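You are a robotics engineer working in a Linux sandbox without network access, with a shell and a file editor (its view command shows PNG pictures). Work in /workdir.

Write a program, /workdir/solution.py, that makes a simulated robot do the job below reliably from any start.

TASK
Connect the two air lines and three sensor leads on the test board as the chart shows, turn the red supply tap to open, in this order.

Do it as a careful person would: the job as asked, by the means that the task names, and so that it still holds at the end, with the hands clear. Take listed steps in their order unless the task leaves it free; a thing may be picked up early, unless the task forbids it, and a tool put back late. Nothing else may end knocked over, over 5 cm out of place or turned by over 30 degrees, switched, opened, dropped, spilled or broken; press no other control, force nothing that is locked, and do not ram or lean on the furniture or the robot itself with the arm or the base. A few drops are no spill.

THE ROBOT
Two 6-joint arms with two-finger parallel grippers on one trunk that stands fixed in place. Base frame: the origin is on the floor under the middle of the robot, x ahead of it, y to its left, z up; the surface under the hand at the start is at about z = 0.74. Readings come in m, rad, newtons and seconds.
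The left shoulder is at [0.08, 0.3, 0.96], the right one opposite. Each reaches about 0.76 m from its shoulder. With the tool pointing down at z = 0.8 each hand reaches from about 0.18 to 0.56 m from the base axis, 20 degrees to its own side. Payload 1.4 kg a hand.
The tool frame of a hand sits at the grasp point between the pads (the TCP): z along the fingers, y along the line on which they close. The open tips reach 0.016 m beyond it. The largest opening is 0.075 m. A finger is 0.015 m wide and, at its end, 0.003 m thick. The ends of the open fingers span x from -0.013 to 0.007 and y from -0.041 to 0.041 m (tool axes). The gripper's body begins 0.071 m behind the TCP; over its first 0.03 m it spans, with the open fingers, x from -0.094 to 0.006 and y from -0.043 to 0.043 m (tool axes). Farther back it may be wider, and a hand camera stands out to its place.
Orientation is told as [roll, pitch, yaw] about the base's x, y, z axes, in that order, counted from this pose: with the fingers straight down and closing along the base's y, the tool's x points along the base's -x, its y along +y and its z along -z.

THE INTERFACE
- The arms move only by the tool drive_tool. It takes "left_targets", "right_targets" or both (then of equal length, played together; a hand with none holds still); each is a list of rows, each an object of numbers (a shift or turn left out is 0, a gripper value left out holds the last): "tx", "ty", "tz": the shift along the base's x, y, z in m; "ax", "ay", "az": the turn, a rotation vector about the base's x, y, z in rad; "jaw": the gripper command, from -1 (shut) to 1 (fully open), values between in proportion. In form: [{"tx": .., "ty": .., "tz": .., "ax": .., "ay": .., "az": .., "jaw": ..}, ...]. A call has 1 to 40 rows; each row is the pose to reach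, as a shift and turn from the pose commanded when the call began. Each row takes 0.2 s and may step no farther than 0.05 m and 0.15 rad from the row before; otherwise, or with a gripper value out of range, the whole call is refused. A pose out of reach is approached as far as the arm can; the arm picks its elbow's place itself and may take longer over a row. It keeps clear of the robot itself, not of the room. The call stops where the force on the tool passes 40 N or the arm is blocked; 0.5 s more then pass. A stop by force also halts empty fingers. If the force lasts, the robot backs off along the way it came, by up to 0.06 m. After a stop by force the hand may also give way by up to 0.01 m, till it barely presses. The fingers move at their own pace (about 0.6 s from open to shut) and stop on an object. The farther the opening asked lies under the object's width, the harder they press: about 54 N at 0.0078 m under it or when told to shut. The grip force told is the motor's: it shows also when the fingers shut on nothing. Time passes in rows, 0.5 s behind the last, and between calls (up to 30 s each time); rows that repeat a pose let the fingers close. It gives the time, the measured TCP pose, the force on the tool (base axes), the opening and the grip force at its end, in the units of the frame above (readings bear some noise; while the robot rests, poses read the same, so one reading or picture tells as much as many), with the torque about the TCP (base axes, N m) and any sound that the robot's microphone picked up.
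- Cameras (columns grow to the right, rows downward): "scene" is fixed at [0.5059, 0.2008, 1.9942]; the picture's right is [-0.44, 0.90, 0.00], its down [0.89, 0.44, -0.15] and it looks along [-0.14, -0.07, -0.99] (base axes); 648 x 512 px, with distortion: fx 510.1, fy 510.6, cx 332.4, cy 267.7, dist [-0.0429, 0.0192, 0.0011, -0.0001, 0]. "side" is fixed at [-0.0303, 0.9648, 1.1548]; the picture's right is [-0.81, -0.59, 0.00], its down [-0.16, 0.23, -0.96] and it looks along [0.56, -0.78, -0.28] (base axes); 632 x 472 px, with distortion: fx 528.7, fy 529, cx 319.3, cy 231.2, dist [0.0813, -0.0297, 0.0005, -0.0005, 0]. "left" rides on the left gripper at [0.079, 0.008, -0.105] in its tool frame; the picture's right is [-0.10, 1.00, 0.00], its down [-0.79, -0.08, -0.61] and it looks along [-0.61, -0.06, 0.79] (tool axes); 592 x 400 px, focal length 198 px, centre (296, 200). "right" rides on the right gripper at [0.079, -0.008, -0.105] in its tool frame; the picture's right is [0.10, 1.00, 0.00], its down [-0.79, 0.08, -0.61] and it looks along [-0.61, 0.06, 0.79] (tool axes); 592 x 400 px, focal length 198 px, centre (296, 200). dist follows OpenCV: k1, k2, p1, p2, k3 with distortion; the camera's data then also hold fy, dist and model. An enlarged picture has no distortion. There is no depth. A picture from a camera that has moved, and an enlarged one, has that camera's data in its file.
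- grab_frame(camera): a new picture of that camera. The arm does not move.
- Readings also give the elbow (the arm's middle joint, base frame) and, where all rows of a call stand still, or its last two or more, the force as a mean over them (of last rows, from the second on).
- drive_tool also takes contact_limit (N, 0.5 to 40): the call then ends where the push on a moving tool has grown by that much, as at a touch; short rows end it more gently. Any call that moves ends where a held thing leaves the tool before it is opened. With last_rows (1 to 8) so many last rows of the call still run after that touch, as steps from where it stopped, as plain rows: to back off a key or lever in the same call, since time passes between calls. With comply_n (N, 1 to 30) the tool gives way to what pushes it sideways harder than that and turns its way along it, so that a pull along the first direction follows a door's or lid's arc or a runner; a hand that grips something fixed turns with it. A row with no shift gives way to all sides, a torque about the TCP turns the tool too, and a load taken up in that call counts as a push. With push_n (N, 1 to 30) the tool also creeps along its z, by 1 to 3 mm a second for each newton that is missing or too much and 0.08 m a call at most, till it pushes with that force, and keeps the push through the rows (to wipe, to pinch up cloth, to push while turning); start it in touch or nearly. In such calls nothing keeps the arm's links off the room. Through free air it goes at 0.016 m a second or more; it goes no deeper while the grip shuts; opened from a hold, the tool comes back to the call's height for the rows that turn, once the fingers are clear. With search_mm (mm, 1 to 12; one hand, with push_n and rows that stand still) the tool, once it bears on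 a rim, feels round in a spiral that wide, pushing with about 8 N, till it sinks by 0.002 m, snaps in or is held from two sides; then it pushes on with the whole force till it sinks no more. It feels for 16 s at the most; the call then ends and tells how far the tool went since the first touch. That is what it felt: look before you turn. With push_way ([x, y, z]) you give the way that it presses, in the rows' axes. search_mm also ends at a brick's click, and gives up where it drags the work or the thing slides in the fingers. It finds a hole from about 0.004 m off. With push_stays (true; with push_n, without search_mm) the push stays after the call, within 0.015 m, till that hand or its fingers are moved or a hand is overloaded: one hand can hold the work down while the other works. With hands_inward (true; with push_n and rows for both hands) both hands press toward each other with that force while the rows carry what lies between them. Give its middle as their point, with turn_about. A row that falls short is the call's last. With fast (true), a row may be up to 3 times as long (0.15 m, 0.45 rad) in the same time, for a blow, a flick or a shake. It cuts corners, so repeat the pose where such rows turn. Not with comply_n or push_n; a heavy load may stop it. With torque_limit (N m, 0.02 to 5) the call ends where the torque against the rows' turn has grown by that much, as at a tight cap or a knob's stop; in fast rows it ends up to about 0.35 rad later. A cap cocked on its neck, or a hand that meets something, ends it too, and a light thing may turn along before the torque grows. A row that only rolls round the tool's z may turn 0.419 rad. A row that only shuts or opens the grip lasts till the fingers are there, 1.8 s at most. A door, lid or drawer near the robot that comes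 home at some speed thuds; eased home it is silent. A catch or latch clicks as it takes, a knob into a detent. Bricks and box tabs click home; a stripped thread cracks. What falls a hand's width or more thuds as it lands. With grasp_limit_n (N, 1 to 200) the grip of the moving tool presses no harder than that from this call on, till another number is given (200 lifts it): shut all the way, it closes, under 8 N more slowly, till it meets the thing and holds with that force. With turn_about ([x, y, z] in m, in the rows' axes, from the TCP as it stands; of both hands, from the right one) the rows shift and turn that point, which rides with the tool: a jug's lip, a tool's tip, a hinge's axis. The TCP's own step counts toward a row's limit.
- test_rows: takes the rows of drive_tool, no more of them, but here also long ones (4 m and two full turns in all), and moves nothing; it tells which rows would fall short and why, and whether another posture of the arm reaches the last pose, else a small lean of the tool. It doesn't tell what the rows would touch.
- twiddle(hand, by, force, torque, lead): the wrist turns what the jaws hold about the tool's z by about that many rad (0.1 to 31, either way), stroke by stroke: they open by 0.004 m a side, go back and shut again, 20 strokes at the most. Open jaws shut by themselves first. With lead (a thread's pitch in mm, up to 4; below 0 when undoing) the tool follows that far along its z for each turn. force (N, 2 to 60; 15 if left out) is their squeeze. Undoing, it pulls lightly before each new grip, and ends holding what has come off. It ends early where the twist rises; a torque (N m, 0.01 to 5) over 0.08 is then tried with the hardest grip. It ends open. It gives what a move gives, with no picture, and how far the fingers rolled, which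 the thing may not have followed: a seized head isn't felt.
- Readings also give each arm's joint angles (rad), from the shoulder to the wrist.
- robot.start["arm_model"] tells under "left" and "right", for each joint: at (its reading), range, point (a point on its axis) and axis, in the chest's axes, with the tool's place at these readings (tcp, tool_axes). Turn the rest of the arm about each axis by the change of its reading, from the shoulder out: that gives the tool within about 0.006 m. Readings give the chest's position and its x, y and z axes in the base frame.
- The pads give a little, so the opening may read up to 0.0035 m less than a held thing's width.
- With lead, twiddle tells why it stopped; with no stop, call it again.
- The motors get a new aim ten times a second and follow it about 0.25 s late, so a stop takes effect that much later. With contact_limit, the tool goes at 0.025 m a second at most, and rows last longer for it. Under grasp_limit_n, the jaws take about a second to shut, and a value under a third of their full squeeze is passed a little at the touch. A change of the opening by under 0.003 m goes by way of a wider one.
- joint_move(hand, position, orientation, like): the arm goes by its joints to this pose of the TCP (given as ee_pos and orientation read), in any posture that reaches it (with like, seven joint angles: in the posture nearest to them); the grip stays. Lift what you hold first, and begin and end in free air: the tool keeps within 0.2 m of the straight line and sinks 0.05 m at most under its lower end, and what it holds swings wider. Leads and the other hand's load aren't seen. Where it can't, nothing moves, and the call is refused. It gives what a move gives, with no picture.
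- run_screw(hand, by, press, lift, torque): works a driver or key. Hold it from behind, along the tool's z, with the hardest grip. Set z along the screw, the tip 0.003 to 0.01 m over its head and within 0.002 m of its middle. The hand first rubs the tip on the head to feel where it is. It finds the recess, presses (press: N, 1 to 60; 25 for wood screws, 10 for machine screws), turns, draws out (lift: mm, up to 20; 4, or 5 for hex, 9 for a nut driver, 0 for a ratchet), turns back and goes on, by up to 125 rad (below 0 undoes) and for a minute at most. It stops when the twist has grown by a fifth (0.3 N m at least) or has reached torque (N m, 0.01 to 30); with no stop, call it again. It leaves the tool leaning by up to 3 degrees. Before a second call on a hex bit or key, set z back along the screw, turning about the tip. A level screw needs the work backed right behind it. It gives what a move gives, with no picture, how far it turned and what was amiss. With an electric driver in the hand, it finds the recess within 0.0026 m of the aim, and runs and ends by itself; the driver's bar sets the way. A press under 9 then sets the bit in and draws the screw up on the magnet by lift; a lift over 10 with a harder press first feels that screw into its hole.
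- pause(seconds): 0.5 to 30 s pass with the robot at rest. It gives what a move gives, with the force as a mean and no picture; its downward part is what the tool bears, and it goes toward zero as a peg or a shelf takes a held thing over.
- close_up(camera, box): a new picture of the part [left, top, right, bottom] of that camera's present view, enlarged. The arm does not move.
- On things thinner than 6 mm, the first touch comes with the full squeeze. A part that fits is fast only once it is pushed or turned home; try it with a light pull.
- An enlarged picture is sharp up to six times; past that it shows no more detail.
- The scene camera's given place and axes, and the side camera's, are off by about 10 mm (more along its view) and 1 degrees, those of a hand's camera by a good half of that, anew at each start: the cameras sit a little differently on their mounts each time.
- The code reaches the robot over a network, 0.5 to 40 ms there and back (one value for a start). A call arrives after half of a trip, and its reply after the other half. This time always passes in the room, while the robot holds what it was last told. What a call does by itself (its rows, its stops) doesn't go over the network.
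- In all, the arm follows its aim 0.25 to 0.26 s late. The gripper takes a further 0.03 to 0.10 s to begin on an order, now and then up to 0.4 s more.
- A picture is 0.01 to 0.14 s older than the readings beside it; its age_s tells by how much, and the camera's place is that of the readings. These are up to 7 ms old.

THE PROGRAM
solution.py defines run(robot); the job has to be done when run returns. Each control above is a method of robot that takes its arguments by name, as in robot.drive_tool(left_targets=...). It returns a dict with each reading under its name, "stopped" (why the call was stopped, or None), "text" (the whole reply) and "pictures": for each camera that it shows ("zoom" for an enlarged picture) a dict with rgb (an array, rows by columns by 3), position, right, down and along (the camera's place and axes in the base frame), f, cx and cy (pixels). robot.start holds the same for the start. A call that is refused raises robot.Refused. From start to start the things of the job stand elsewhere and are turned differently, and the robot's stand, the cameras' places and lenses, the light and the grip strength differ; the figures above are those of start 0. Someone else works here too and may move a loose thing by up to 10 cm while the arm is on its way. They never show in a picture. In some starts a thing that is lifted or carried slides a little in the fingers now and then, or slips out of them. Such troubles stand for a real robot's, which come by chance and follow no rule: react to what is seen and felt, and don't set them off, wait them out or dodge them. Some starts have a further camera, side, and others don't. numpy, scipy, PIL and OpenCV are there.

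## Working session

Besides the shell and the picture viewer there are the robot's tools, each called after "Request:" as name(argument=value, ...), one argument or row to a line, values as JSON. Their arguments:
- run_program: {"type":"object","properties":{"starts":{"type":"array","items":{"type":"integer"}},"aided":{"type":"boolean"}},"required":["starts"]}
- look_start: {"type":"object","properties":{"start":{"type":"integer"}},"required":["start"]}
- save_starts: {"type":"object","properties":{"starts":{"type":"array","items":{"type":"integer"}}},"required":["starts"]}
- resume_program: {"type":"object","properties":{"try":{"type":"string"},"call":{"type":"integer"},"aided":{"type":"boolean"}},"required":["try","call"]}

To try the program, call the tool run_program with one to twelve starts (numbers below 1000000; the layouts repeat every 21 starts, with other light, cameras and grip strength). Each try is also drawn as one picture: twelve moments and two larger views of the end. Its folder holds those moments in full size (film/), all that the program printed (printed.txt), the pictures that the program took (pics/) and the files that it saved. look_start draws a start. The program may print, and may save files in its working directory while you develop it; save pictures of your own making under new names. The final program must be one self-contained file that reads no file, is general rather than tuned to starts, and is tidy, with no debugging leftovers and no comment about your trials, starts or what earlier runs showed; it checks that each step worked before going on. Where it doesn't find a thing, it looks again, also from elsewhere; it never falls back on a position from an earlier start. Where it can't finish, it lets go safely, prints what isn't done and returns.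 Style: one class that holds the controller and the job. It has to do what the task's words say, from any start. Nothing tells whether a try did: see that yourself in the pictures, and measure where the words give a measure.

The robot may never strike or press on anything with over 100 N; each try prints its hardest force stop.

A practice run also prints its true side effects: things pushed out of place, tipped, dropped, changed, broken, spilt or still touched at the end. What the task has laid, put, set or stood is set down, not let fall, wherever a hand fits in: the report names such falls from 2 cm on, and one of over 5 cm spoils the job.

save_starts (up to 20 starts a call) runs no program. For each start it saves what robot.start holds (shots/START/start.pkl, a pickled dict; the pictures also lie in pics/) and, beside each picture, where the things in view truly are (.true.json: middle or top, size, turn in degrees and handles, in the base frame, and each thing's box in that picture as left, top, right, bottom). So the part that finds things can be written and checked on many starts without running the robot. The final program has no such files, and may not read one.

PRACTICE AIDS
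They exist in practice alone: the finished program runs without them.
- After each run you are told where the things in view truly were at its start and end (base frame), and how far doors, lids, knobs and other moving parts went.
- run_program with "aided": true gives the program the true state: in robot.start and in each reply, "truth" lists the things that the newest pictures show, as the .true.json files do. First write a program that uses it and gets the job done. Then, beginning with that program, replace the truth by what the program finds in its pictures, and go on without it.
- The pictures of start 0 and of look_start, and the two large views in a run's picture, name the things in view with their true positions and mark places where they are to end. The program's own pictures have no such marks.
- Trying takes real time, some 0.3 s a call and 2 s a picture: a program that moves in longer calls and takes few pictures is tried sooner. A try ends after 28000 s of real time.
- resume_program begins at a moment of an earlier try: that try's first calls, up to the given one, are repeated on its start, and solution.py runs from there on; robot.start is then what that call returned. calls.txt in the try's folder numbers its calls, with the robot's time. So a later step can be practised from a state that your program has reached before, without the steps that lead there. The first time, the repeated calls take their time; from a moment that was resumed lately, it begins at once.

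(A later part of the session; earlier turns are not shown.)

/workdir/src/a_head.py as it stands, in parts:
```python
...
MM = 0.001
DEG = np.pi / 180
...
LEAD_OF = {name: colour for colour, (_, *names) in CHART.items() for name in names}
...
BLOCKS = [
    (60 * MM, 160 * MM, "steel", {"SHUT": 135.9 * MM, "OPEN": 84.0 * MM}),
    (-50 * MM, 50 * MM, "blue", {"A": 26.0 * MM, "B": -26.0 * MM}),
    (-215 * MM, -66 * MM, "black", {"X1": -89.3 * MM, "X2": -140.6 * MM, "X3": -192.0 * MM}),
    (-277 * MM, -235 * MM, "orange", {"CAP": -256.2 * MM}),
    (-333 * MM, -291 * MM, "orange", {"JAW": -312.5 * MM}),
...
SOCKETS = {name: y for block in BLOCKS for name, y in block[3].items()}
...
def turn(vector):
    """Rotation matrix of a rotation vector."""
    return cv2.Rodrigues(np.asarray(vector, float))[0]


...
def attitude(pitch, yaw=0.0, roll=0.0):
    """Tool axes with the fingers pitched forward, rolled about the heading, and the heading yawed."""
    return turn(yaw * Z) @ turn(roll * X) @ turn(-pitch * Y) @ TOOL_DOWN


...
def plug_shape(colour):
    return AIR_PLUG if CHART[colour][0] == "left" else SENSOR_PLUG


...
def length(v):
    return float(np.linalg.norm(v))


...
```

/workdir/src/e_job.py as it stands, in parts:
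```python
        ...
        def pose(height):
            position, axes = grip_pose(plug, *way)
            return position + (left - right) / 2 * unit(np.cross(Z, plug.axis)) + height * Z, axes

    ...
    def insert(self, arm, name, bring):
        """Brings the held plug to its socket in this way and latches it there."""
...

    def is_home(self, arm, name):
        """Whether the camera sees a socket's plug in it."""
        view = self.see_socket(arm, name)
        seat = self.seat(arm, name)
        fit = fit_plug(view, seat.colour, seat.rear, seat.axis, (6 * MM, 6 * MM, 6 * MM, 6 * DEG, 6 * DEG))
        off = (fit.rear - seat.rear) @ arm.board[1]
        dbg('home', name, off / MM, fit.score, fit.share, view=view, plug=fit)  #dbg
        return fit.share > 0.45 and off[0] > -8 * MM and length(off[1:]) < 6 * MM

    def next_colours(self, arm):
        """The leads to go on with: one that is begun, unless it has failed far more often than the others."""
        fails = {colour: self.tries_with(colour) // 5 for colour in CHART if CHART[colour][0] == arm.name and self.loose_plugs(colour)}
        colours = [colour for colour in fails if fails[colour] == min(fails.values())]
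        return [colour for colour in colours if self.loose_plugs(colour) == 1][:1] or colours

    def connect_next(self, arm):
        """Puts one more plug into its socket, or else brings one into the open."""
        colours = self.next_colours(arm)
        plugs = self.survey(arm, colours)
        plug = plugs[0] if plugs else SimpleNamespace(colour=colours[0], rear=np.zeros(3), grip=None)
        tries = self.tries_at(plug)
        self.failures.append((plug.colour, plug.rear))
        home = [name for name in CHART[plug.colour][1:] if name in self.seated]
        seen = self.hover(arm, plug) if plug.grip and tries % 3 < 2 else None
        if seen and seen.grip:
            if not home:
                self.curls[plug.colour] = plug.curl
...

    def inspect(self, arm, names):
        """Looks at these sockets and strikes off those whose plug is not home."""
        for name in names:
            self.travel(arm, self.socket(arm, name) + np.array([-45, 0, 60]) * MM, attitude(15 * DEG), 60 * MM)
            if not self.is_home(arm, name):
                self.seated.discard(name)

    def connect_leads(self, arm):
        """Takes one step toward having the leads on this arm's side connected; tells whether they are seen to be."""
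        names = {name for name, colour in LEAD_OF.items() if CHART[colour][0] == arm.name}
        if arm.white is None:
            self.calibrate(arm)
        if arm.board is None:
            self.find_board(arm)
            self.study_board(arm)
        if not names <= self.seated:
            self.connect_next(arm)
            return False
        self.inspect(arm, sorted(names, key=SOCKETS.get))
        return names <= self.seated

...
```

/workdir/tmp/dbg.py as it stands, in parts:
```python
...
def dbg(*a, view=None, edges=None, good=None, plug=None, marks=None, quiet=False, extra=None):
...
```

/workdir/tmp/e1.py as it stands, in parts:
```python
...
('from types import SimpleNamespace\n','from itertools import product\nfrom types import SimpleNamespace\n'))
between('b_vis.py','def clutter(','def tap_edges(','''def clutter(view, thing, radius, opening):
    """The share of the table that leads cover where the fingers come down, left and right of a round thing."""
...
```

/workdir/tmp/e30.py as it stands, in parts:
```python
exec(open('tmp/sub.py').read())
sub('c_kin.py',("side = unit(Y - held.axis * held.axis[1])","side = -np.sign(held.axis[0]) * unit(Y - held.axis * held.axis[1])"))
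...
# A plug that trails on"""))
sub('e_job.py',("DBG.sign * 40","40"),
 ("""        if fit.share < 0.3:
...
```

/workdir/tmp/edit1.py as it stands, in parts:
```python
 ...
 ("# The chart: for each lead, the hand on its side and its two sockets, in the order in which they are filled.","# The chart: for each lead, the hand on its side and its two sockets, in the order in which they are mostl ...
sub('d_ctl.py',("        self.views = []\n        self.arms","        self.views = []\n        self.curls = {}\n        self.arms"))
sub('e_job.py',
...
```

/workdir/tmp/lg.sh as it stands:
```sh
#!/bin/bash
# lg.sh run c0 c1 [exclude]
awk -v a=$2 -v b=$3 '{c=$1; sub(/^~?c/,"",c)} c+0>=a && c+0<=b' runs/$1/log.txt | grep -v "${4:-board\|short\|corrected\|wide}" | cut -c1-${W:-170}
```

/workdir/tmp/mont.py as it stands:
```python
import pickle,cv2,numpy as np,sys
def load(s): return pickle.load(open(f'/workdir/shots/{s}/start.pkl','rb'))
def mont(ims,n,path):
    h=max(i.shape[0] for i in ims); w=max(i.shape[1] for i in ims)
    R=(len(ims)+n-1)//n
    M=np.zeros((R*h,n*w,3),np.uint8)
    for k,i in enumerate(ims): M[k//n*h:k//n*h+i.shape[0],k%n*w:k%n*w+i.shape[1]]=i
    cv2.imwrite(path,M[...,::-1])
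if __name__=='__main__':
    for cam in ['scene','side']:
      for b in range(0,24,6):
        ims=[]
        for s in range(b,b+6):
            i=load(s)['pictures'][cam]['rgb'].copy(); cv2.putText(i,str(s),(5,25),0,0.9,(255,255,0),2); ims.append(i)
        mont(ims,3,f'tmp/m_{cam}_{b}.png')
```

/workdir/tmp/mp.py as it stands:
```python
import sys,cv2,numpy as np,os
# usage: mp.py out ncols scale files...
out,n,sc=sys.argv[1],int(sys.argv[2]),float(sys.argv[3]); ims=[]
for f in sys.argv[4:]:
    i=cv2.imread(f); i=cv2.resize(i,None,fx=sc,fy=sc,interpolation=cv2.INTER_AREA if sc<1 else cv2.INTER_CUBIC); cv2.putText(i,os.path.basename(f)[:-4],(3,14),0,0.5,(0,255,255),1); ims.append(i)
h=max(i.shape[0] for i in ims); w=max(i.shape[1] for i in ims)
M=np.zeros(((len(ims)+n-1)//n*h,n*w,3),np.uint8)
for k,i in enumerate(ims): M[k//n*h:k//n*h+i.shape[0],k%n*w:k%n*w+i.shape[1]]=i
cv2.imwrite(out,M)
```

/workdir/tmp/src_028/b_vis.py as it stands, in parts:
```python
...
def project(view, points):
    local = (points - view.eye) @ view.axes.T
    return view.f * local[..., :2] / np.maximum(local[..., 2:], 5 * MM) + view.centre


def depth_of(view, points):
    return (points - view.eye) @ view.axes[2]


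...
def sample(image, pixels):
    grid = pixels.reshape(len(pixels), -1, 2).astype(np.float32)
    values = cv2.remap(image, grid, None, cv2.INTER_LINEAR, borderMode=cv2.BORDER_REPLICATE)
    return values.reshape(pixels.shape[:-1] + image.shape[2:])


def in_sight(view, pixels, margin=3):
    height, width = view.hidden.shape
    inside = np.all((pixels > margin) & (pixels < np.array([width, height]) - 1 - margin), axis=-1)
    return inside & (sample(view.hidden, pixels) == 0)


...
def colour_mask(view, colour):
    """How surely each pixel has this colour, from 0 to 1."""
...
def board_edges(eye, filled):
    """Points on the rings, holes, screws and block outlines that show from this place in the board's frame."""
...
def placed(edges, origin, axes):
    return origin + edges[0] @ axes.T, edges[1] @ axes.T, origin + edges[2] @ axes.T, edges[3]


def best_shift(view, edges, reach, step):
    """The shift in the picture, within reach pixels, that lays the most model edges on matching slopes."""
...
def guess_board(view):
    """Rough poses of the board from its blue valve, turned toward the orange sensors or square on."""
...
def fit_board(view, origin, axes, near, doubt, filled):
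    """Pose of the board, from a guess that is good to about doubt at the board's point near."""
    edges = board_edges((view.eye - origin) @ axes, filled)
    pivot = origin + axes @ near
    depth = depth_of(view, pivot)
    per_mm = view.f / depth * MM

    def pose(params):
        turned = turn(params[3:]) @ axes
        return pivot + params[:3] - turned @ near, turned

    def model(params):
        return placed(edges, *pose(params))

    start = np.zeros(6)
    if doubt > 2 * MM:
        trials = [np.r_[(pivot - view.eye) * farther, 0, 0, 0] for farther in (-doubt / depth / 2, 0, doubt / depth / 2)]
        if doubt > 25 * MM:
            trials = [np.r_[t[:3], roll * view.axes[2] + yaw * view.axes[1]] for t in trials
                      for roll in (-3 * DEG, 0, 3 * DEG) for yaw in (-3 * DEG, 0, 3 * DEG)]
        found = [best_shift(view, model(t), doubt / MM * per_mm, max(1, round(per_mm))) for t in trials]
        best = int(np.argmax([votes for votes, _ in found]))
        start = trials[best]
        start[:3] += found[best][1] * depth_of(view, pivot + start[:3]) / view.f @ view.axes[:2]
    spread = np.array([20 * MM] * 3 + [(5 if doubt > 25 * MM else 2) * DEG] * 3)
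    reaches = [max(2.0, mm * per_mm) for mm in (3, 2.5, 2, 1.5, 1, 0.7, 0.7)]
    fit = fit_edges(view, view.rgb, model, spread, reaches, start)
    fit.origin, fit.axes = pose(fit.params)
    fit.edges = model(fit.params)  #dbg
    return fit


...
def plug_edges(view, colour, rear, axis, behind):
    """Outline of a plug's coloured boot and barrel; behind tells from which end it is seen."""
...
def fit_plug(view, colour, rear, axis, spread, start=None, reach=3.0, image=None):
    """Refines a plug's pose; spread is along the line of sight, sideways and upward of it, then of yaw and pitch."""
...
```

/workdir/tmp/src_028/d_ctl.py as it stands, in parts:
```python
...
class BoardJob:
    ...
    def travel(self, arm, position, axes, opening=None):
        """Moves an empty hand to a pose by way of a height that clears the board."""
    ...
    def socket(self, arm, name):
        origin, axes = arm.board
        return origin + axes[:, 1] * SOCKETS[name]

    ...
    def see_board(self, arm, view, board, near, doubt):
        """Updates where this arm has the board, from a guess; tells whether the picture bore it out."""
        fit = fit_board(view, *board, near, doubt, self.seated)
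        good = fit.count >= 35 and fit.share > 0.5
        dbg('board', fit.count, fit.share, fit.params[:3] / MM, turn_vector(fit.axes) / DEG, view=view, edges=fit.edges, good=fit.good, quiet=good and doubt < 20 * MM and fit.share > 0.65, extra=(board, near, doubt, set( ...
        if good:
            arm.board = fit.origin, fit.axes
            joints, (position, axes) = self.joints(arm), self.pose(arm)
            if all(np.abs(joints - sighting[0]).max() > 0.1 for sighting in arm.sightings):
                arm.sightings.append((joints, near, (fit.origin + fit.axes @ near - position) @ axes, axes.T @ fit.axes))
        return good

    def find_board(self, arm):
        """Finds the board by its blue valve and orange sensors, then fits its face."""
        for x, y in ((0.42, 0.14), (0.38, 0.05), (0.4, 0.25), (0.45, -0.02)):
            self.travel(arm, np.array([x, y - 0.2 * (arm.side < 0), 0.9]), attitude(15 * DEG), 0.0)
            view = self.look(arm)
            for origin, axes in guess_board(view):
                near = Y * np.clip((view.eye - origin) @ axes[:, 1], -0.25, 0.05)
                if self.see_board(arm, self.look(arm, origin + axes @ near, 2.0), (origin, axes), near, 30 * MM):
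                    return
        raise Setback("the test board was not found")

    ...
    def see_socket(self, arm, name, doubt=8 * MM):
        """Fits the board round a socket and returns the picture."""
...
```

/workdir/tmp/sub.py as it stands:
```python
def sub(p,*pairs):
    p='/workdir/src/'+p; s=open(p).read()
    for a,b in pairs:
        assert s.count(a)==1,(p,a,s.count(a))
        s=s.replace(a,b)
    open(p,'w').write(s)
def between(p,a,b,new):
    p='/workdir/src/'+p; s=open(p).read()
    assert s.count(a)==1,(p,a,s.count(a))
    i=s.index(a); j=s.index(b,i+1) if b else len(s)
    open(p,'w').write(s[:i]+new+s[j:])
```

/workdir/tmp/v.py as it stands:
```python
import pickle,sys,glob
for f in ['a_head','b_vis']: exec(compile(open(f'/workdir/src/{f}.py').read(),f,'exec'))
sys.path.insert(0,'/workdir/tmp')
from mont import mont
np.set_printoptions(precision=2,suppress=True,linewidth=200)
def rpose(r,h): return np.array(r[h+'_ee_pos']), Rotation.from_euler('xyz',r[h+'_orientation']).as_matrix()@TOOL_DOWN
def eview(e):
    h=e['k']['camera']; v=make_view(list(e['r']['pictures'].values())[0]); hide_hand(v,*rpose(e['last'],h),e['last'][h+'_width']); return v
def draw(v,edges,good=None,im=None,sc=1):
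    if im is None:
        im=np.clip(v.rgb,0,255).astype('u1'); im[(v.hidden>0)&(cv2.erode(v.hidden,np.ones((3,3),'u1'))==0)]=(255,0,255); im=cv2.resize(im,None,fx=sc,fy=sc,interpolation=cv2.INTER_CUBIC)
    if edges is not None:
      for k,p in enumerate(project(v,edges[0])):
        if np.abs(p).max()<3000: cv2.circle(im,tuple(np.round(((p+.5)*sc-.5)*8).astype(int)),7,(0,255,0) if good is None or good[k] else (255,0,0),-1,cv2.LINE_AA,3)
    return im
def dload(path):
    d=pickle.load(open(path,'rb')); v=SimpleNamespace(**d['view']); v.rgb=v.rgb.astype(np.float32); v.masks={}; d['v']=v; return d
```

View /workdir/tmp/o.png

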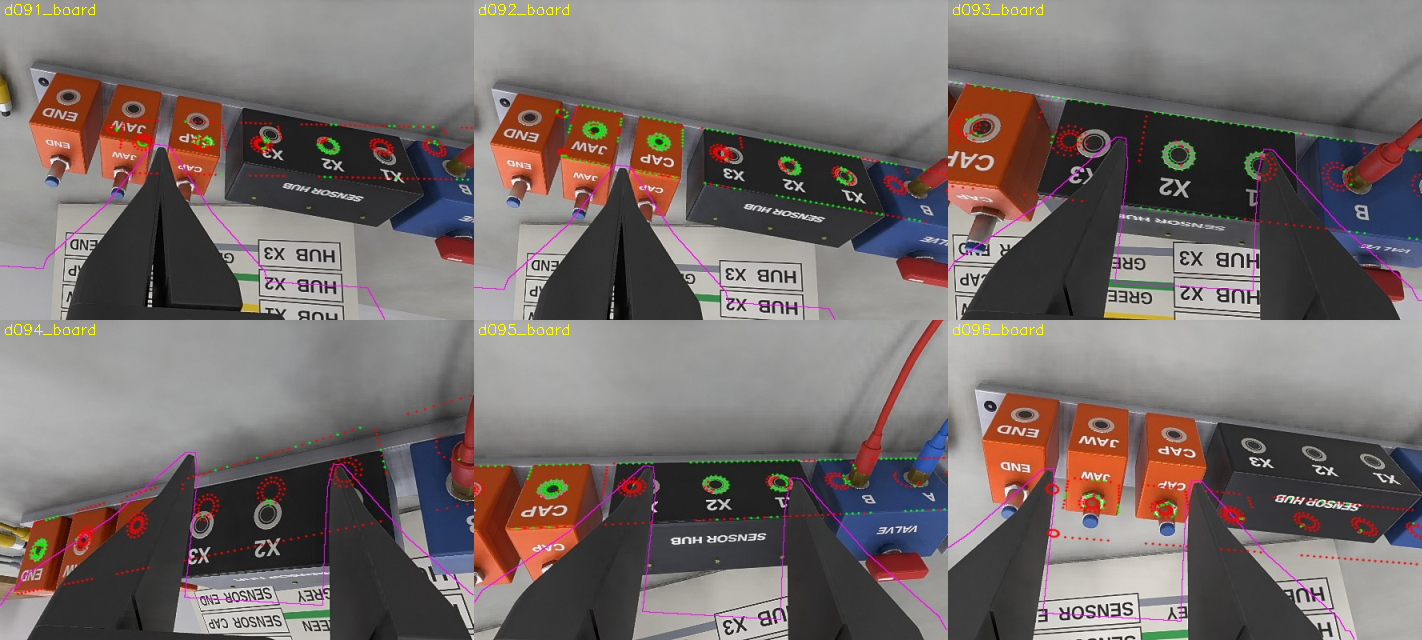

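```bash
cd /workdir && cat > tmp/t_face.py <<'E'
exec(open('tmp/v.py').read())
import re
def agree(view, origin, axes):
    out={}
    ring=np.array([[0,np.cos(a),np.sin(a)] for a in np.arange(16)*np.pi/8])*15*MM
    for _,_,colour,sockets in BLOCKS:
        for name,y in sockets.items():
            px=project(view,origin+(y*Y+ring)@axes.T); seen=in_sight(view,px)
            if seen.sum()>=8:
                b,o=[sample(colour_mask(view,c),px)[seen].mean() for c in ('blue','orange')]
                out[name]= b if colour=='blue' else o if colour=='orange' else 1-max(b,o)
    return out
rows=[]
for d in sys.argv[1:]:
    for l in open(d+'/log.txt'):
        m=re.match(r'~?c(\d+) t\d+<(\d+)> board (\d+) ([\d.]+)',l)
        if not m: continue
        p=dload(d+'/d%03d.pkl'%int(m.group(2))); board,near,doubt,seated,o,a=p['extra']
        if doubt<15*MM and int(m.group(2))%4: continue
        if float(m.group(4))<0.5: continue
        r=agree(p['v'],o,a); al=[min(agree(p['v'],o+s*54*MM*a[:,1],a).values(),default=1) for s in (1,-1)]
        rows.append((d[5:],int(m.group(2)),doubt/MM,float(m.group(4)),min(r.values(),default=1),min(r,key=r.get) if r else '',al))
pickle.dump(rows,open('tmp/face.pkl','wb'))
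G=[r for r in rows if not (r[0]=='032_start18' and r[1]>90)]
print(len(G),'true fits: percentiles',np.percentile([r[4] for r in G],[0,0.5,1,2,5,25]))
for r in sorted(G,key=lambda r:r[4])[:14]: print(r)
print('alias at doubt 30:',np.percentile([x for r in G if r[2]>25 for x in r[6]],[50,75,90,95,100]))
print([ (r[1],round(r[4],2)) for r in rows if r[0]=='032_start18' and 90<r[1]<112])
E
python3 tmp/t_face.py runs/032_start* runs/028_start*; for d in runs/0{26,28,32}_start*; do grep -v '^~' $d/log.txt | awk '/calibrate/{f=1} f&&/ board /{printf "%s ", $5} /corrected 1 /{if(f)printf "| "; f=0}'; done
```

```text
869 true fits: percentiles [0.   0.51 0.62 0.63 0.69 0.77]
('028_start13', 116, 30.0, 0.516, np.float32(0.0), 'END', [np.float32(1.0), np.float32(0.0)])
('028_start13', 119, 30.0, 0.581, np.float32(0.0), 'B', [np.float32(0.999371), np.float32(0.0)])
('028_start13', 118, 30.0, 0.687, np.float32(0.19661307), 'X3', [np.float32(1.0), np.float32(0.17763948)])
('028_start8', 139, 15.0, 0.859, np.float32(0.4026367), 'SHUT', [np.float32(0.42077833), np.float32(0.1875)])
('028_start13', 102, 20.0, 0.817, np.float32(0.5), 'B', [np.float32(0.25), np.float32(0.0)])
('032_start16', 39, 20.0, 0.897, np.float32(0.52407366), 'B', [np.float32(0.0), np.float32(0.0)])
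('032_start20', 160, 20.0, 0.916, np.float32(0.55610794), 'B', [np.float32(0.12461035), np.float32(0.0)])
('028_start11', 194, 20.0, 0.844, np.float32(0.6038699), 'JAW', [np.float32(0.0), np.float32(0.0)])
('032_start20', 56, 20.0, 0.793, np.float32(0.6153054), 'OPEN', [np.float32(0.3), np.float32(0.0)])
('028_start13', 104, 8.0, 0.794, np.float32(0.6229384), 'B', [np.float32(0.23076923), np.float32(0.0)])
('028_start10', 46, 20.0, 0.946, np.float32(0.6245228), 'OPEN', [np.float32(0.20760542), np.float32(0.0)])
('032_start11', 65, 20.0, 0.886, np.float32(0.625), 'B', [np.float32(0.1875), np.float32(0.0)])
('032_start20', 148, 20.0, 0.837, np.float32(0.625), 'CAP', [np.float32(0.0), np.float32(0.0)])
('032_start35', 60, 8.0, 0.86, np.float32(0.625), 'OPEN', [np.float32(0.33411434), np.float32(0.0)])
alias at doubt 30: [0.   0.   0.19 1.   1.  ]
[(92, np.float32(0.0)), (95, np.float32(0.32)), (97, np.float32(1.0)), (98, np.float32(0.0)), (109, np.float32(0.0))]
0.717 | 0.785 | 0.874 | 0.838 | 0.828 | 0.725 | 0.789 | 0.883 | 0.811 | 0.586 | 0.788 | 0.808 | 0.913 | 0.868 | 0.672 | 0.791 | 0.678 | 0.664 | 0.778 | 0.784 | 0.73 | 0.845 | 0.86 | 0.109 0.516 | 0.79 | 0.804 | 0.69 | 0.788 | 0.818 | 0.804 | 0.825 | 0.846 | 0.797 | 0.809 | 0.795 | 0.841 | 0.782 | 0.22 0.564 | 0.739 | 0.871 | 0.757 | 0.755 | 0.774 | 0.816 | 0.689 | 0.787 | 0.706 | 0.763 | 
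```

```bash
cd /workdir && W=150 tmp/lg.sh 032_start6 626 645 'short\|wide' | head -20; W=150 tmp/lg.sh 032_start35 325 380 'short\|wide\|board'; W=150 tmp/lg.sh 032_start20 395 450 'short\|wide\|board'
```

```text
c626 t1076 SEATED (A B CAP END JAW OPEN SHUT X1 X2 X3)
c628 t1079<245> board 78 0.619 [1.7 0.5 -0.1] [-0.20 0.37 0.85]
c628 t1079<246> home B [-0.74 0.10 -1.01] 1 0.864
c631 t1082<247> board 59 0.476 [2.0 9.6 -4.1] [-0.36 -0.67 0.52]
c631 t1082<248> board 55 0.404 [6.7 14.1 -8.3] [-0.56 1.09 0.24]
c631 t1082 SETBACK socket A is not to be seen
c635 t1087<249> board 76 0.623 [-0.39 -0.52 -0.19] [-0.17 0.37 0.75]
c635 t1087<250> home B [-0.81 0.23 -1.00] 1 0.932
c638 t1090<251> board 62 0.564 [0.8 -0.6 -2.3] [-0.63 -1.26 0.19]
c638 t1090<252> home A [-0.78 -0.27 0.71] 0.708 0.886
~c641 t1094<253> board 60 0.706 [-2.1 -0.1 3.7] [-0.02 0.22 0.46]
c641 t1094<254> home OPEN [0.5 0.1 -2.5] 1 0.886
~c644 t1097<255> board 76 0.667 [-0.48 0.86 -0.09] [0.10 0.11 0.53]
c644 t1097<256> home SHUT [1.0 -0.5 -2.7] 1 0.955
c325 t546<129> found yellow [376 61 745] 64 0.801  
c325 t546 plans 3 [0.00] ((yellow 73.8 [0.00 0.09] (8.8 [24.0 -8.0 0.0]))) truth (((370 68 752 125) (433 -45 782 -2)))
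c327 t550<130> sight [371 66 744] 60.5 -1.6 0.77 clutter [0.00 0.00]
c327 t550 ===== yellow X1 [371 66 744] 60.5 [0.00 0.00] inward drag 
~c329 t552<131> sight [368 62 748] 60.7 -1.97 0.661 clutter [0.00 0.00]
c331 t554<132> grip miss [1.5 -1.1 0.6] -1.84 0.598 749 [0.6 0.4 1.8]
~c332 t556 hold 13.3
c332 t556 spares [-0.05 -0.05 -0.04 -0.03 -0.03 -0.02 -0.01 -0.01 -0.00 0.32 0.52 0.68 0.81]
c332 t556 lane 16 1 0
c335 t576 carried ((398 174 793 25) (433 -45 782 -1))
c338 t578<134> held [10.1 0.0 9.1] 27.1 was [9.6 0.0 8.6] 28.3 0.36 0.5 13.3
c341 t580 tip [-0.15 1.38 0.60] [0.09 -0.03]
c344 t583 tip [-1.5 -1.8 -3.4] [0.16 -0.70]
c347 t586 tip [0.72 0.53 0.22] [0.01 0.00]
c350 t589 tip [-3.5 -2.7 -6.7] [-0.13 -0.71]
c352 t591<140> held [10.2 0.0 9.1] 26.9 was [10.1 0.0 9.1] 27.1 0.36 0.5 13.3
c355 t593 tip [-1.9 2.4 2.1] [0.31 -0.05]
c358 t595 tip [0.8 3.0 1.3] [0.42 -0.50]
c361 t599 tip [0.8 1.8 -1.3] [0.42 -0.26]
c364 t602 tip [0.9 -3.1 -6.9] [0.33 -0.01]
c366 t605 TEXT (stopped in row 4 (right hand): the arm was blocked)
c367 t605 pressed 20 [0.9 -3.6 -5.7] [-2.3 -3.2 -0.2] ((423 172 779 29) (433 -45 782 -1))
c368 t608 TEXT (stopped in row 7 (right hand): the arm was blocked)
c369 t608 pressed 27 [1.0 -3.9 -5.8] [-2.9 -2.8 0.3] ((423 171 779 30) (433 -45 782 -1))
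~c371 t611 pulled 9 [3.0 2.2 4.5]  ((423 166 774 29) (433 -45 782 -1))
c372 t614 pulled 23 [17.0 4.7 11.3]  ((409 163 767 29) (433 -45 782 -1))
c374 t616<148> held [10.6 0.0 8.4] 27.4 was [10.6 -0.0 8.5] 26.9 0.36 0.5 13.3
c377 t617 tip [0.1 -4.1 -5.7] [-0.47 -0.61]
c380 t620 tip [-0.0 -3.0 -2.0] [-0.76 -0.57]
c395 t663<156> found yellow [319 6 747] 121 0.932  
c395 t663 plans 3 [0.00] ((yellow 89.6 [0.00 0.15] (0 [28.0 0.0 0.0]))) truth (((319 23 752 -73) (433 -146 781 -1)))
c397 t672<157> sight [306 15 745] 109 -1.93 0.886 clutter [0.14 0.07]
c397 t672 ===== yellow X1 [306 15 745] 109 [0.14 0.07] inward drag 
~c399 t674<158> sight [308 19 746] 113 -3.85 0.746 clutter [0.00 0.03]
c401 t676<159> grip miss [-2.5 2.3 0.5] -7.99 0.524 746 [-0.5 -0.1 6.0]
~c402 t678 hold 13.8
c402 t678 lane 0 1 0.5
c406 t707 carried ((379 72 788 176) (433 -146 781 -1))
c409 t709<161> held [8.6 0.3 9.5] 32.2 was [8.2 0.0 9.3] 32.4 0.294 0.412 13.7
c412 t710 tip [1.7 2.1 1.4] [0.13 0.11]
c415 t714 tip [-2.6 -2.0 -3.0] [0.06 -0.30]
c418 t716 tip [-1.5 -1.3 -3.0] [0.25 -0.21]
c421 t719 tip [0.6 2.4 0.7] [0.17 0.06]
c423 t721<167> held [8.8 0.6 9.9] 30.3 was [8.6 0.3 9.5] 32.2 0.371 0.529 13.7
c426 t722 tip [-3.5 -0.1 0.1] [0.09 -0.09]
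c429 t725 pressed 20 [14.2 -7.0 5.2] [-23.5 -4.1 1.0] ((423 69 793 174) (433 -146 781 -1))
c430 t727 TEXT (stopped in row 4 (right hand): the arm was blocked)
c431 t727 pressed 27 [14.0 -7.3 4.9] [0.2 2.4 -0.1] ((422 69 793 175) (433 -146 781 -1))
~c433 t730 pulled 21.4 [15.8 8.6 6.2]  ((409 57 785 173) (433 -146 781 -1))
c433 t730 SETBACK the yellow plug does not go home in this grip
c433 t730 rest [344 79 750] -15
c433 t730 lane 0 2 0.5
c434 t738 carried ((363 68 779 159) (433 -146 781 -1))
~c439 t746 corrected 18 [-0.0 0.6 0.2 1.9 0.6 -3.6 0.1 -1.2 -1.3] [440 164 781] 0.173 [0.62 0.73 0.88 0.82 0.80 0.37]
c447 t756<175> found yellow [344 47 745] 51.3 1  
c447 t756 plans 3 [0.00] ((yellow 64.4 [0.00 0.00] (9.6 [28.0 -16.0 0.0]))) truth (((364 62 750 66) (433 -146 781 -1)))
c449 t761<176> sight [344 47 749] 53.4 -0.746 0.999 clutter [0.00 0.00]
c449 t761 ===== yellow X1 [344 47 749] 53.4 [0.00 0.00] inward drag 
```

```bash
cd /workdir && python3 - <<'E'
import sys; sys.path.insert(0,'tmp')
import numpy as np; from raw import raw
np.set_printoptions(precision=3,suppress=True,linewidth=200)
for d,a,b in (('032_start35',335,366),('032_start35',606,625),('032_start16',246,262)):
  R=raw('runs/'+d); print(d)
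  for c in range(a,b):
    n,k,r=R[c]
    if n=='drive_tool':
        t=k['right_targets'][-1]
        print(c,len(k['right_targets']),'cmd',np.array([t[x] for x in('tx','ty','tz')])*1000//0.1/10,'pos',np.round(np.array(r['right_ee_pos'])*1000,1),np.array(r['right_joint angles'])[[0,1,3,4,5,6]],r['right_wrist_force'])
E
grep -h spares runs/032_start*/log.txt | cut -c1-120; grep 'tip\|spares' runs/032_start35/log.txt | awk '{c=$1; sub(/c/,"",c)} c+0>595 && c+0<630' | cut -c1-100
```

```text
032_start35
335 7 cmd [ -1.6  -7.1 -25.4] pos [390.1 169.  802. ] [0.96  0.962 1.189 0.482 1.801 1.019] [-0.3, -0.1, 2.4]
337 7 cmd [24.5  3.1  2.1] pos [409.7 170.5 795.5] [0.925 1.031 1.084 0.515 1.766 1.002] [-6.4, -7.9, -0.4]
340 5 cmd [ 6.4 -0.9 -2. ] pos [415.7 170.9 794.1] [0.909 1.065 1.019 0.555 1.742 0.997] [-6.1, -7.9, 1.3]
342 5 cmd [-7.   6.5 18.6] pos [408.9 167.1 784.3] [0.916 1.058 1.07  0.527 1.745 1.   ] [5.8, 5.4, -2.3]
343 5 cmd [  8.2  -6.1 -13.5] pos [414.5 168.2 790.9] [0.908 1.063 1.033 0.552 1.74  0.998] [-3.8, -5.1, 0.1]
345 5 cmd [-7.7  7.3 15.1] pos [408.2 166.8 783. ] [0.918 1.056 1.079 0.52  1.752 1.005] [5.9, 6.2, -2.1]
346 5 cmd [  7.   -7.7 -20.2] pos [416.5 170.3 793.8] [0.909 1.063 1.025 0.55  1.742 0.997] [-5.3, -6.3, -0.1]
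348 5 cmd [-7.3  7.1 19.2] pos [410.4 168.9 788.7] [0.918 1.058 1.054 0.539 1.752 1.009] [4.9, 5.6, -1.0]
349 4 cmd [  7.6  -6.5 -19.6] pos [412.3 167.6 787.6] [0.911 1.063 1.047 0.543 1.745 1.004] [-5.3, -6.6, -0.4]
351 5 cmd [-7.   8.1 23.6] pos [409.7 169.3 788.7] [0.92  1.058 1.054 0.541 1.756 1.007] [3.3, 2.3, -1.9]
354 5 cmd [  4.8  -5.8 -20.4] pos [414.2 171.9 796.1] [0.911 1.063 1.014 0.565 1.733 0.998] [-5.4, -6.7, 0.3]
356 3 cmd [-4.   4.3 16.6] pos [411.3 171.  794.3] [0.916 1.058 1.03  0.56  1.742 1.002] [4.5, 5.3, -0.2]
357 4 cmd [ 11.   -2.3 -17.4] pos [417.2 172.2 795.1] [0.904 1.072 1.005 0.56  1.721 0.997] [-4.7, -5.6, 0.7]
359 6 cmd [-11.1   0.3  15.4] pos [411.7 166.3 785.1] [0.911 1.063 1.054 0.541 1.742 1.002] [6.5, 6.1, -1.4]
360 5 cmd [11.8 -1.3 -6.2] pos [417.1 171.  792.9] [0.904 1.068 1.019 0.548 1.726 0.993] [-2.7, -2.3, -0.4]
362 6 cmd [-12.3   0.    6.8] pos [410.1 164.9 782.4] [0.909 1.063 1.066 0.534 1.738 0.998] [5.9, 7.5, -1.5]
363 5 cmd [15.8  0.9  8.2] pos [417.5 166.8 788.2] [0.902 1.066 1.042 0.536 1.735 0.99 ] [-1.7, -1.2, -1.9]
365 4 cmd [ 75.9 -23.1   6.8] pos [422.5 164.9 788.9] [0.895 1.075 1.019 0.552 1.744 0.991] [-18.5, -7.5, 0.0]
032_start35
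606 7 cmd [20.3 -0.8 -7.1] pos [407.4 169.2 803.3] [1.016 1.051 1.028 0.576 2.072 0.984] [-4.1, -7.3, 2.1]
609 5 cmd [10.   5.4 -0.8] pos [414.2 170.9 800.9] [1.    1.072 0.998 0.574 2.047 0.963] [-2.6, -3.5, 0.9]
611 5 cmd [-10.5   1.4  18.3] pos [409.3 167.6 792.2] [1.007 1.065 1.042 0.546 2.054 0.972] [5.4, 7.2, -2.0]
612 5 cmd [  8.7  -9.  -22.1] pos [413.5 164.3 792.2] [0.997 1.07  1.031 0.557 2.053 0.965] [-5.8, -7.2, -0.9]
614 5 cmd [-7.2 13.5 32.7] pos [409.9 169.4 798.2] [1.007 1.066 1.014 0.574 2.054 0.974] [-1.3, -2.2, -1.8]
615 4 cmd [  9.7 -10.1 -29.4] pos [415.6 170.4 799.8] [1.    1.082 0.981 0.586 2.054 0.962] [-6.9, -9.4, 1.4]
617 5 cmd [-11.1   7.1  19.4] pos [412.5 172.6 800.8] [1.009 1.066 1.012 0.559 2.063 0.976] [3.9, 7.2, 0.2]
618 4 cmd [  7.2  -7.8 -22.6] pos [415.1 170.5 799.5] [1.    1.077 0.991 0.578 2.051 0.963] [-7.2, -9.0, 1.2]
620 5 cmd [-8.1  7.8 21.5] pos [412.3 172.8 800.3] [1.011 1.068 1.014 0.555 2.07  0.977] [4.6, 5.8, 0.9]
623 2 cmd [  5.5  -4.5 -20.4] pos [414.5 171.1 799. ] [1.005 1.072 1.009 0.559 2.068 0.97 ] [-4.4, -7.5, 1.7]
032_start16
246 40 cmd [ 22.8 157.5  60. ] pos [363.6 -90.7 810.5] [0.668 0.41  2.044 0.438 1.944 1.098] [-2.0, -2.9, 0.6]
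247 40 cmd [  8.7 189.6  -5.2] pos [382.6 104.5 812. ] [0.904 0.77  1.482 0.44  1.813 1.016] [-4.1, -5.5, 0.5]
248 18 cmd [  8.9  58.5 -16.5] pos [389.8 169.8 805. ] [0.949 0.96  1.182 0.482 1.751 0.958] [1.6, 0.7, 2.2]
250 8 cmd [21.6  1.7  0. ] pos [406.7 169.8 796.4] [0.916 1.026 1.086 0.515 1.719 0.937] [-6.4, -7.8, 0.9]
253 6 cmd [ 6.9 -1.3 -3.2] pos [414.2 168.  793. ] [0.902 1.054 1.044 0.538 1.707 0.937] [-6.6, -7.4, 0.1]
255 5 cmd [-7.4  7.4 24.2] pos [408.  170.4 794. ] [0.915 1.051 1.047 0.545 1.714 0.939] [2.7, 1.9, -0.8]
256 5 cmd [  7.5  -5.8 -23.6] pos [414.7 171.1 795.4] [0.904 1.063 1.021 0.55  1.705 0.935] [-5.6, -7.1, 0.4]
258 4 cmd [ 85.5 -17.3  36.3] pos [425.7 169.3 795. ] [0.89  1.072 1.012 0.531 1.714 0.939] [-14.5, -4.6, -1.0]
259 4 cmd [ 61.9 -22.9  32.4] pos [427.  170.7 794.6] [0.888 1.072 1.018 0.515 1.707 0.935] [-3.4, -3.5, 2.1]
260 4 cmd [0. 0. 0.] pos [426.  171.1 794.4] [0.888 1.072 1.018 0.517 1.705 0.935] [-3.8, -2.7, 1.6]
261 4 cmd [0. 0. 0.] pos [425.  171.6 794.5] [0.89  1.07  1.019 0.515 1.703 0.934] [0.5, 1.0, -0.3]
c245 t405 spares [-0.05 -0.05 -0.04 -0.04 -0.03 -0.02 -0.02 -0.01 -0.00 0.26 0.49 0.66 0.79]
c308 t526 spares [-0.04 -0.03 -0.02 -0.02 -0.01 -0.01 0.06 0.38 0.58 0.73 0.86 0.97 1.06]
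c478 t731 spares [-0.07 -0.06 -0.05 -0.05 -0.04 -0.04 -0.03 -0.02 -0.02 -0.01 -0.00 0.25 0.47]
c561 t858 spares [-0.06 -0.06 -0.05 -0.04 -0.04 -0.03 -0.03 -0.02 -0.01 -0.01 0.05 0.36 0.54]
c603 t932 spares [-0.06 -0.06 -0.05 -0.04 -0.04 -0.03 -0.02 -0.02 -0.06 -0.01 0.06 0.36 0.54]
c265 t430 spares [-0.04 -0.03 -0.02 -0.02 -0.01 -0.01 0.10 0.39 0.59 0.74 0.86 0.97 1.00]
c332 t556 spares [-0.05 -0.05 -0.04 -0.03 -0.03 -0.02 -0.01 -0.01 -0.00 0.32 0.52 0.68 0.81]
c602 t874 spares [-0.04 -0.03 -0.03 -0.02 -0.02 -0.01 -0.01 0.25 0.48 0.65 0.79 0.91 0.91]
c253 t421 spares [-0.04 -0.03 -0.02 -0.02 -0.01 -0.01 0.11 0.40 0.59 0.74 0.87 0.97 1.03]
c602 t874 spares [-0.04 -0.03 -0.03 -0.02 -0.02 -0.01 -0.01 0.25 0.48 0.65 0.79 0.91 0.91]
c610 t892 tip [-0.63 1.03 1.28] [0.24 -0.26]
c613 t895 tip [-1.0 -6.4 -7.9] [-0.10 -0.53]
c616 t898 tip [0.67 0.24 0.38] [0.09 -0.19]
c619 t901 tip [0.79 0.22 0.33] [0.08 -0.15]
c624 t904 tip [0.71 0.24 0.10] [-0.45 0.65]
c627 t907 tip [0.78 0.26 0.01] [-0.20 -0.08]
```

```bash
cd /workdir && python3 tmp/mp.py tmp/o.png 3 0.8 runs/032_start6/d24[578]*.jpg runs/032_start6/d25[12]*.jpg runs/032_start6/d253*.jpg; grep -h ' board ' runs/0{28,32}_start*/log.txt | awk '{print $5}' | python3 -c "
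import sys,numpy as np
a=np.array([float(x) for x in sys.stdin]); print(len(a),np.percentile(a,[0.5,1,2,5,10,25,50]))"; grep -h ' home ' runs/0{28,32}_start*/log.txt | awk '{print $NF}' | sort -n | head -8 | tr '\n' ' '
```

```text
grip grip grip grip grip 0.455 0.545 0.545 Traceback (most recent call last):
  File "<string>", line 3, in <module>
    a=np.array([float(x) for x in sys.stdin]); print(len(a),np.percentile(a,[0.5,1,2,5,10,25,50]))
                ~~~~~^^^
ValueError: could not convert string to float: 'board\n'
```

View /workdir/tmp/o.png

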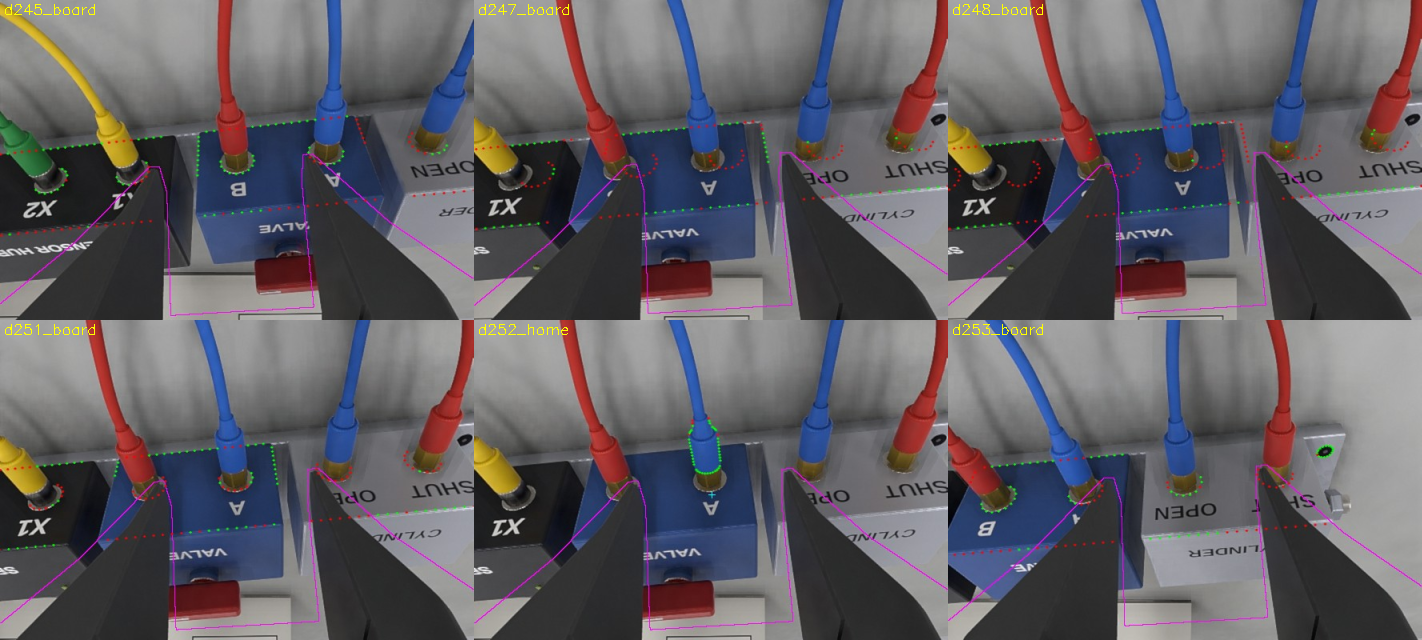

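```bash
cd /workdir && cp -r src tmp/src_032 && cat > tmp/e31.py <<'E'
exec(open('tmp/sub.py').read())
sub('b_vis.py',
("""    edges = board_edges((view.eye - origin) @ axes, filled)
""","""    local = SimpleNamespace(eye=(view.eye - origin) @ axes)
    edges = board_edges(local.eye, filled)
    seats = [plug_edges(local, LEAD_OF[name], SOCKETS[name] * Y - plug_shape(LEAD_OF[name]).home * X, X, True) for name in filled]
    with_plugs = [np.vstack(parts) for parts in zip(edges, *seats)]
"""),
("""    start = np.zeros(6)
    if doubt > 2 * MM:
        trials = [np.r_[(pivot - view.eye) * farther, 0, 0, 0] for farther in (-doubt / depth / 2, 0, doubt / depth / 2)]
        if doubt > 25 * MM:
            trials = [np.r_[t[:3], roll * view.axes[2] + yaw * view.axes[1]] for t in trials
                      for roll in (-3 * DEG, 0, 3 * DEG) for yaw in (-3 * DEG, 0, 3 * DEG)]
        found = [best_shift(view, model(t), doubt / MM * per_mm, max(1, round(per_mm))) for t in trials]
        best = int(np.argmax([votes for votes, _ in found]))
        start = trials[best]
        start[:3] += found[best][1] * depth_of(view, pivot + start[:3]) / view.f @ view.axes[:2]
""","""    trials = [np.r_[(pivot - view.eye) * farther, 0, 0, 0] for farther in (-doubt / depth / 2, 0, doubt / depth / 2)]
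    if doubt > 25 * MM:
        trials = [np.r_[t[:3], roll * view.axes[2] + yaw * view.axes[1]] for t in trials
                  for roll in (-3 * DEG, 0, 3 * DEG) for yaw in (-3 * DEG, 0, 3 * DEG)]
    found = [best_shift(view, placed(with_plugs, *pose(t)), doubt / MM * per_mm, max(1, round(per_mm))) for t in trials]
    best = int(np.argmax([votes for votes, _ in found]))
    start = trials[best]
    start[:3] += found[best][1] * depth_of(view, pivot + start[:3]) / view.f @ view.axes[:2]
"""),
("""    return fit


# ------------------------------------------------------------------------------------- plugs
""","""    return fit


def faces_agree(view, origin, axes):
    \"\"\"Whether each socket in sight has its block's colour round it, as it has not when the fit is a socket off.\"\"\"
    ring = 15 * MM * np.array([turn(angle * X) @ Y for angle in np.arange(16) * np.pi / 8])
    for _, _, colour, sockets in BLOCKS:
        for y in sockets.values():
            pixels = project(view, origin + (y * Y + ring) @ axes.T)
            pixels = pixels[in_sight(view, pixels)]
            if len(pixels) >= 8:
                shares = {other: sample(colour_mask(view, other), pixels).mean() for other in ("blue", "orange")}
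                if shares.get(colour, 1 - max(shares.values())) < 0.3:
                    return False
    return True


# ------------------------------------------------------------------------------------- plugs
"""))
sub('d_ctl.py',
("good = fit.count >= 35 and fit.share > 0.5","good = fit.count >= 35 and fit.share > 0.5 and (doubt < 25 * MM or faces_agree(view, fit.origin, fit.axes))"),
("""        \"\"\"Finds the board by its blue valve and orange sensors, then fits its face.\"\"\"
""","""        \"\"\"Finds the board where the other hand has seen it, or by its blue valve and orange sensors, then fits its face.\"\"\"
        known = [other.board for other in self.arms.values() if other.board is not None]
"""),
("for origin, axes in guess_board(view):","for origin, axes in known + guess_board(view):"))
between('e_job.py',"    def is_home(","    def next_colours(",'''    def is_home(self, arm, name):
        """Whether a socket's plug is seen in it, from one place or another."""
        for place in np.array([[-45, 0, 60], [-55, 20, 55], [-50, -20, 75]]) * MM:
            self.travel(arm, self.socket(arm, name) + place, attitude(15 * DEG), 60 * MM)
            with suppress(Setback):
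                view = self.see_socket(arm, name)
                seat = self.seat(arm, name)
                fit = fit_plug(view, seat.colour, seat.rear, seat.axis, (6 * MM, 6 * MM, 6 * MM, 6 * DEG, 6 * DEG))
                off = (fit.rear - seat.rear) @ arm.board[1]
                dbg('home', name, off / MM, fit.score, fit.share, view=view, plug=fit)  #dbg
                if fit.share > 0.4 and off[0] > -8 * MM and length(off[1:]) < 6 * MM:
                    return True
        return False

''')
between('e_job.py',"    def inspect(","    def connect_leads(","")
sub('e_job.py',("        self.inspect(arm, sorted(names, key=SOCKETS.get))\n","        self.seated -= {name for name in sorted(names, key=SOCKETS.get) if not self.is_home(arm, name)}\n"))
E
python3 tmp/e31.py && cat > tmp/t_b3.py <<'E'
exec(open('tmp/v.py').read())
import re,time
A=[]
for d in sys.argv[1:]:
    for l in open(d+'/log.txt'):
        m=re.match(r'~?c(\d+) t\d+<(\d+)> board (\d+) ([\d.]+)',l)
        if not m: continue
        p=dload(d+'/d%03d.pkl'%int(m.group(2))); board,near,doubt,seated,o,a=p['extra']; old=float(m.group(4))
        if not seated or (old>0.66 and int(m.group(2))%6): continue
        f=fit_board(p['v'],*board,near,doubt,seated); sh=length(f.origin+f.axes@near-o-a@near)/MM
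        A.append((old,f.share,sh))
        if sh>2.5 or abs(f.share-old)>0.12: print(d[5:],m.group(2),doubt/MM,len(seated),'old %.2f new %.2f shift %.1f'%A[-1],faces_agree(p['v'],f.origin,f.axes))
A=np.array(A); print(len(A),A.mean(0),np.percentile(A[:,0],[1,5]),np.percentile(A[:,1],[1,5]))
E
python3 tmp/t_b3.py runs/032_start{4,6,11,16,20,35,40} runs/028_start{6,9,13}
```

```text
032_start6 144 8.0 4 old 0.70 new 0.57 shift 1.3 True
032_start6 247 8.0 10 old 0.48 new 0.64 shift 12.3 True
032_start6 248 30.0 10 old 0.40 new 0.62 shift 19.5 True
032_start6 257 20.0 10 old 0.60 new 0.53 shift 5.5 True
032_start16 173 20.0 10 old 0.54 new 0.59 shift 8.8 True
032_start40 166 8.0 10 old 0.55 new 0.74 shift 1.4 True
028_start13 111 8.0 4 old 0.52 new 0.58 shift 4.7 True
028_start13 113 8.0 4 old 0.57 new 0.51 shift 9.2 True
028_start13 115 30.0 4 old 0.11 new 0.16 shift 4.0 False
028_start13 127 15.0 4 old 0.12 new 0.12 shift 3.6 False
028_start13 270 8.0 10 old 0.53 new 0.48 shift 5.5 True
276 [0.78 0.78 0.34] [0.41 0.52] [0.42 0.52]
```

```bash
cd /workdir && cat > tmp/t_b4.py <<'E'
exec(open('tmp/v.py').read())
ims=[]
for f in sys.argv[1:]:
    p=dload(f); board,near,doubt,seated,o,a=p['extra']; v=p['v']
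    fit=fit_board(v,*board,near,doubt,seated); ims.append(draw(v,fit.edges,fit.good)); print(f,fit.count,fit.params[:3]/MM)
ims+=[ims[0]*0]*(-len(ims)%3)
cv2.imwrite('tmp/o.png',cv2.resize(np.vstack([np.hstack(ims[i:i+3]) for i in range(0,len(ims),3)]),None,fx=.8,fy=.8,interpolation=cv2.INTER_AREA)[...,::-1])
E
python3 tmp/t_b4.py runs/032_start6/d257.pkl runs/032_start16/d173.pkl runs/032_start6/d144.pkl runs/028_start13/d{111,113,270}.pkl
```

```text
runs/032_start6/d257.pkl 89 [ 0.98 -0.27 -0.87]
runs/032_start16/d173.pkl 96 [ 0.02 -0.14  0.28]
runs/032_start6/d144.pkl 50 [-0.9   0.33 -0.6 ]
runs/028_start13/d111.pkl 53 [-3.63  0.58  3.16]
runs/028_start13/d113.pkl 50 [ 3.   -1.52 -1.23]
runs/028_start13/d270.pkl 40 [-0.45  0.27  0.8 ]
```

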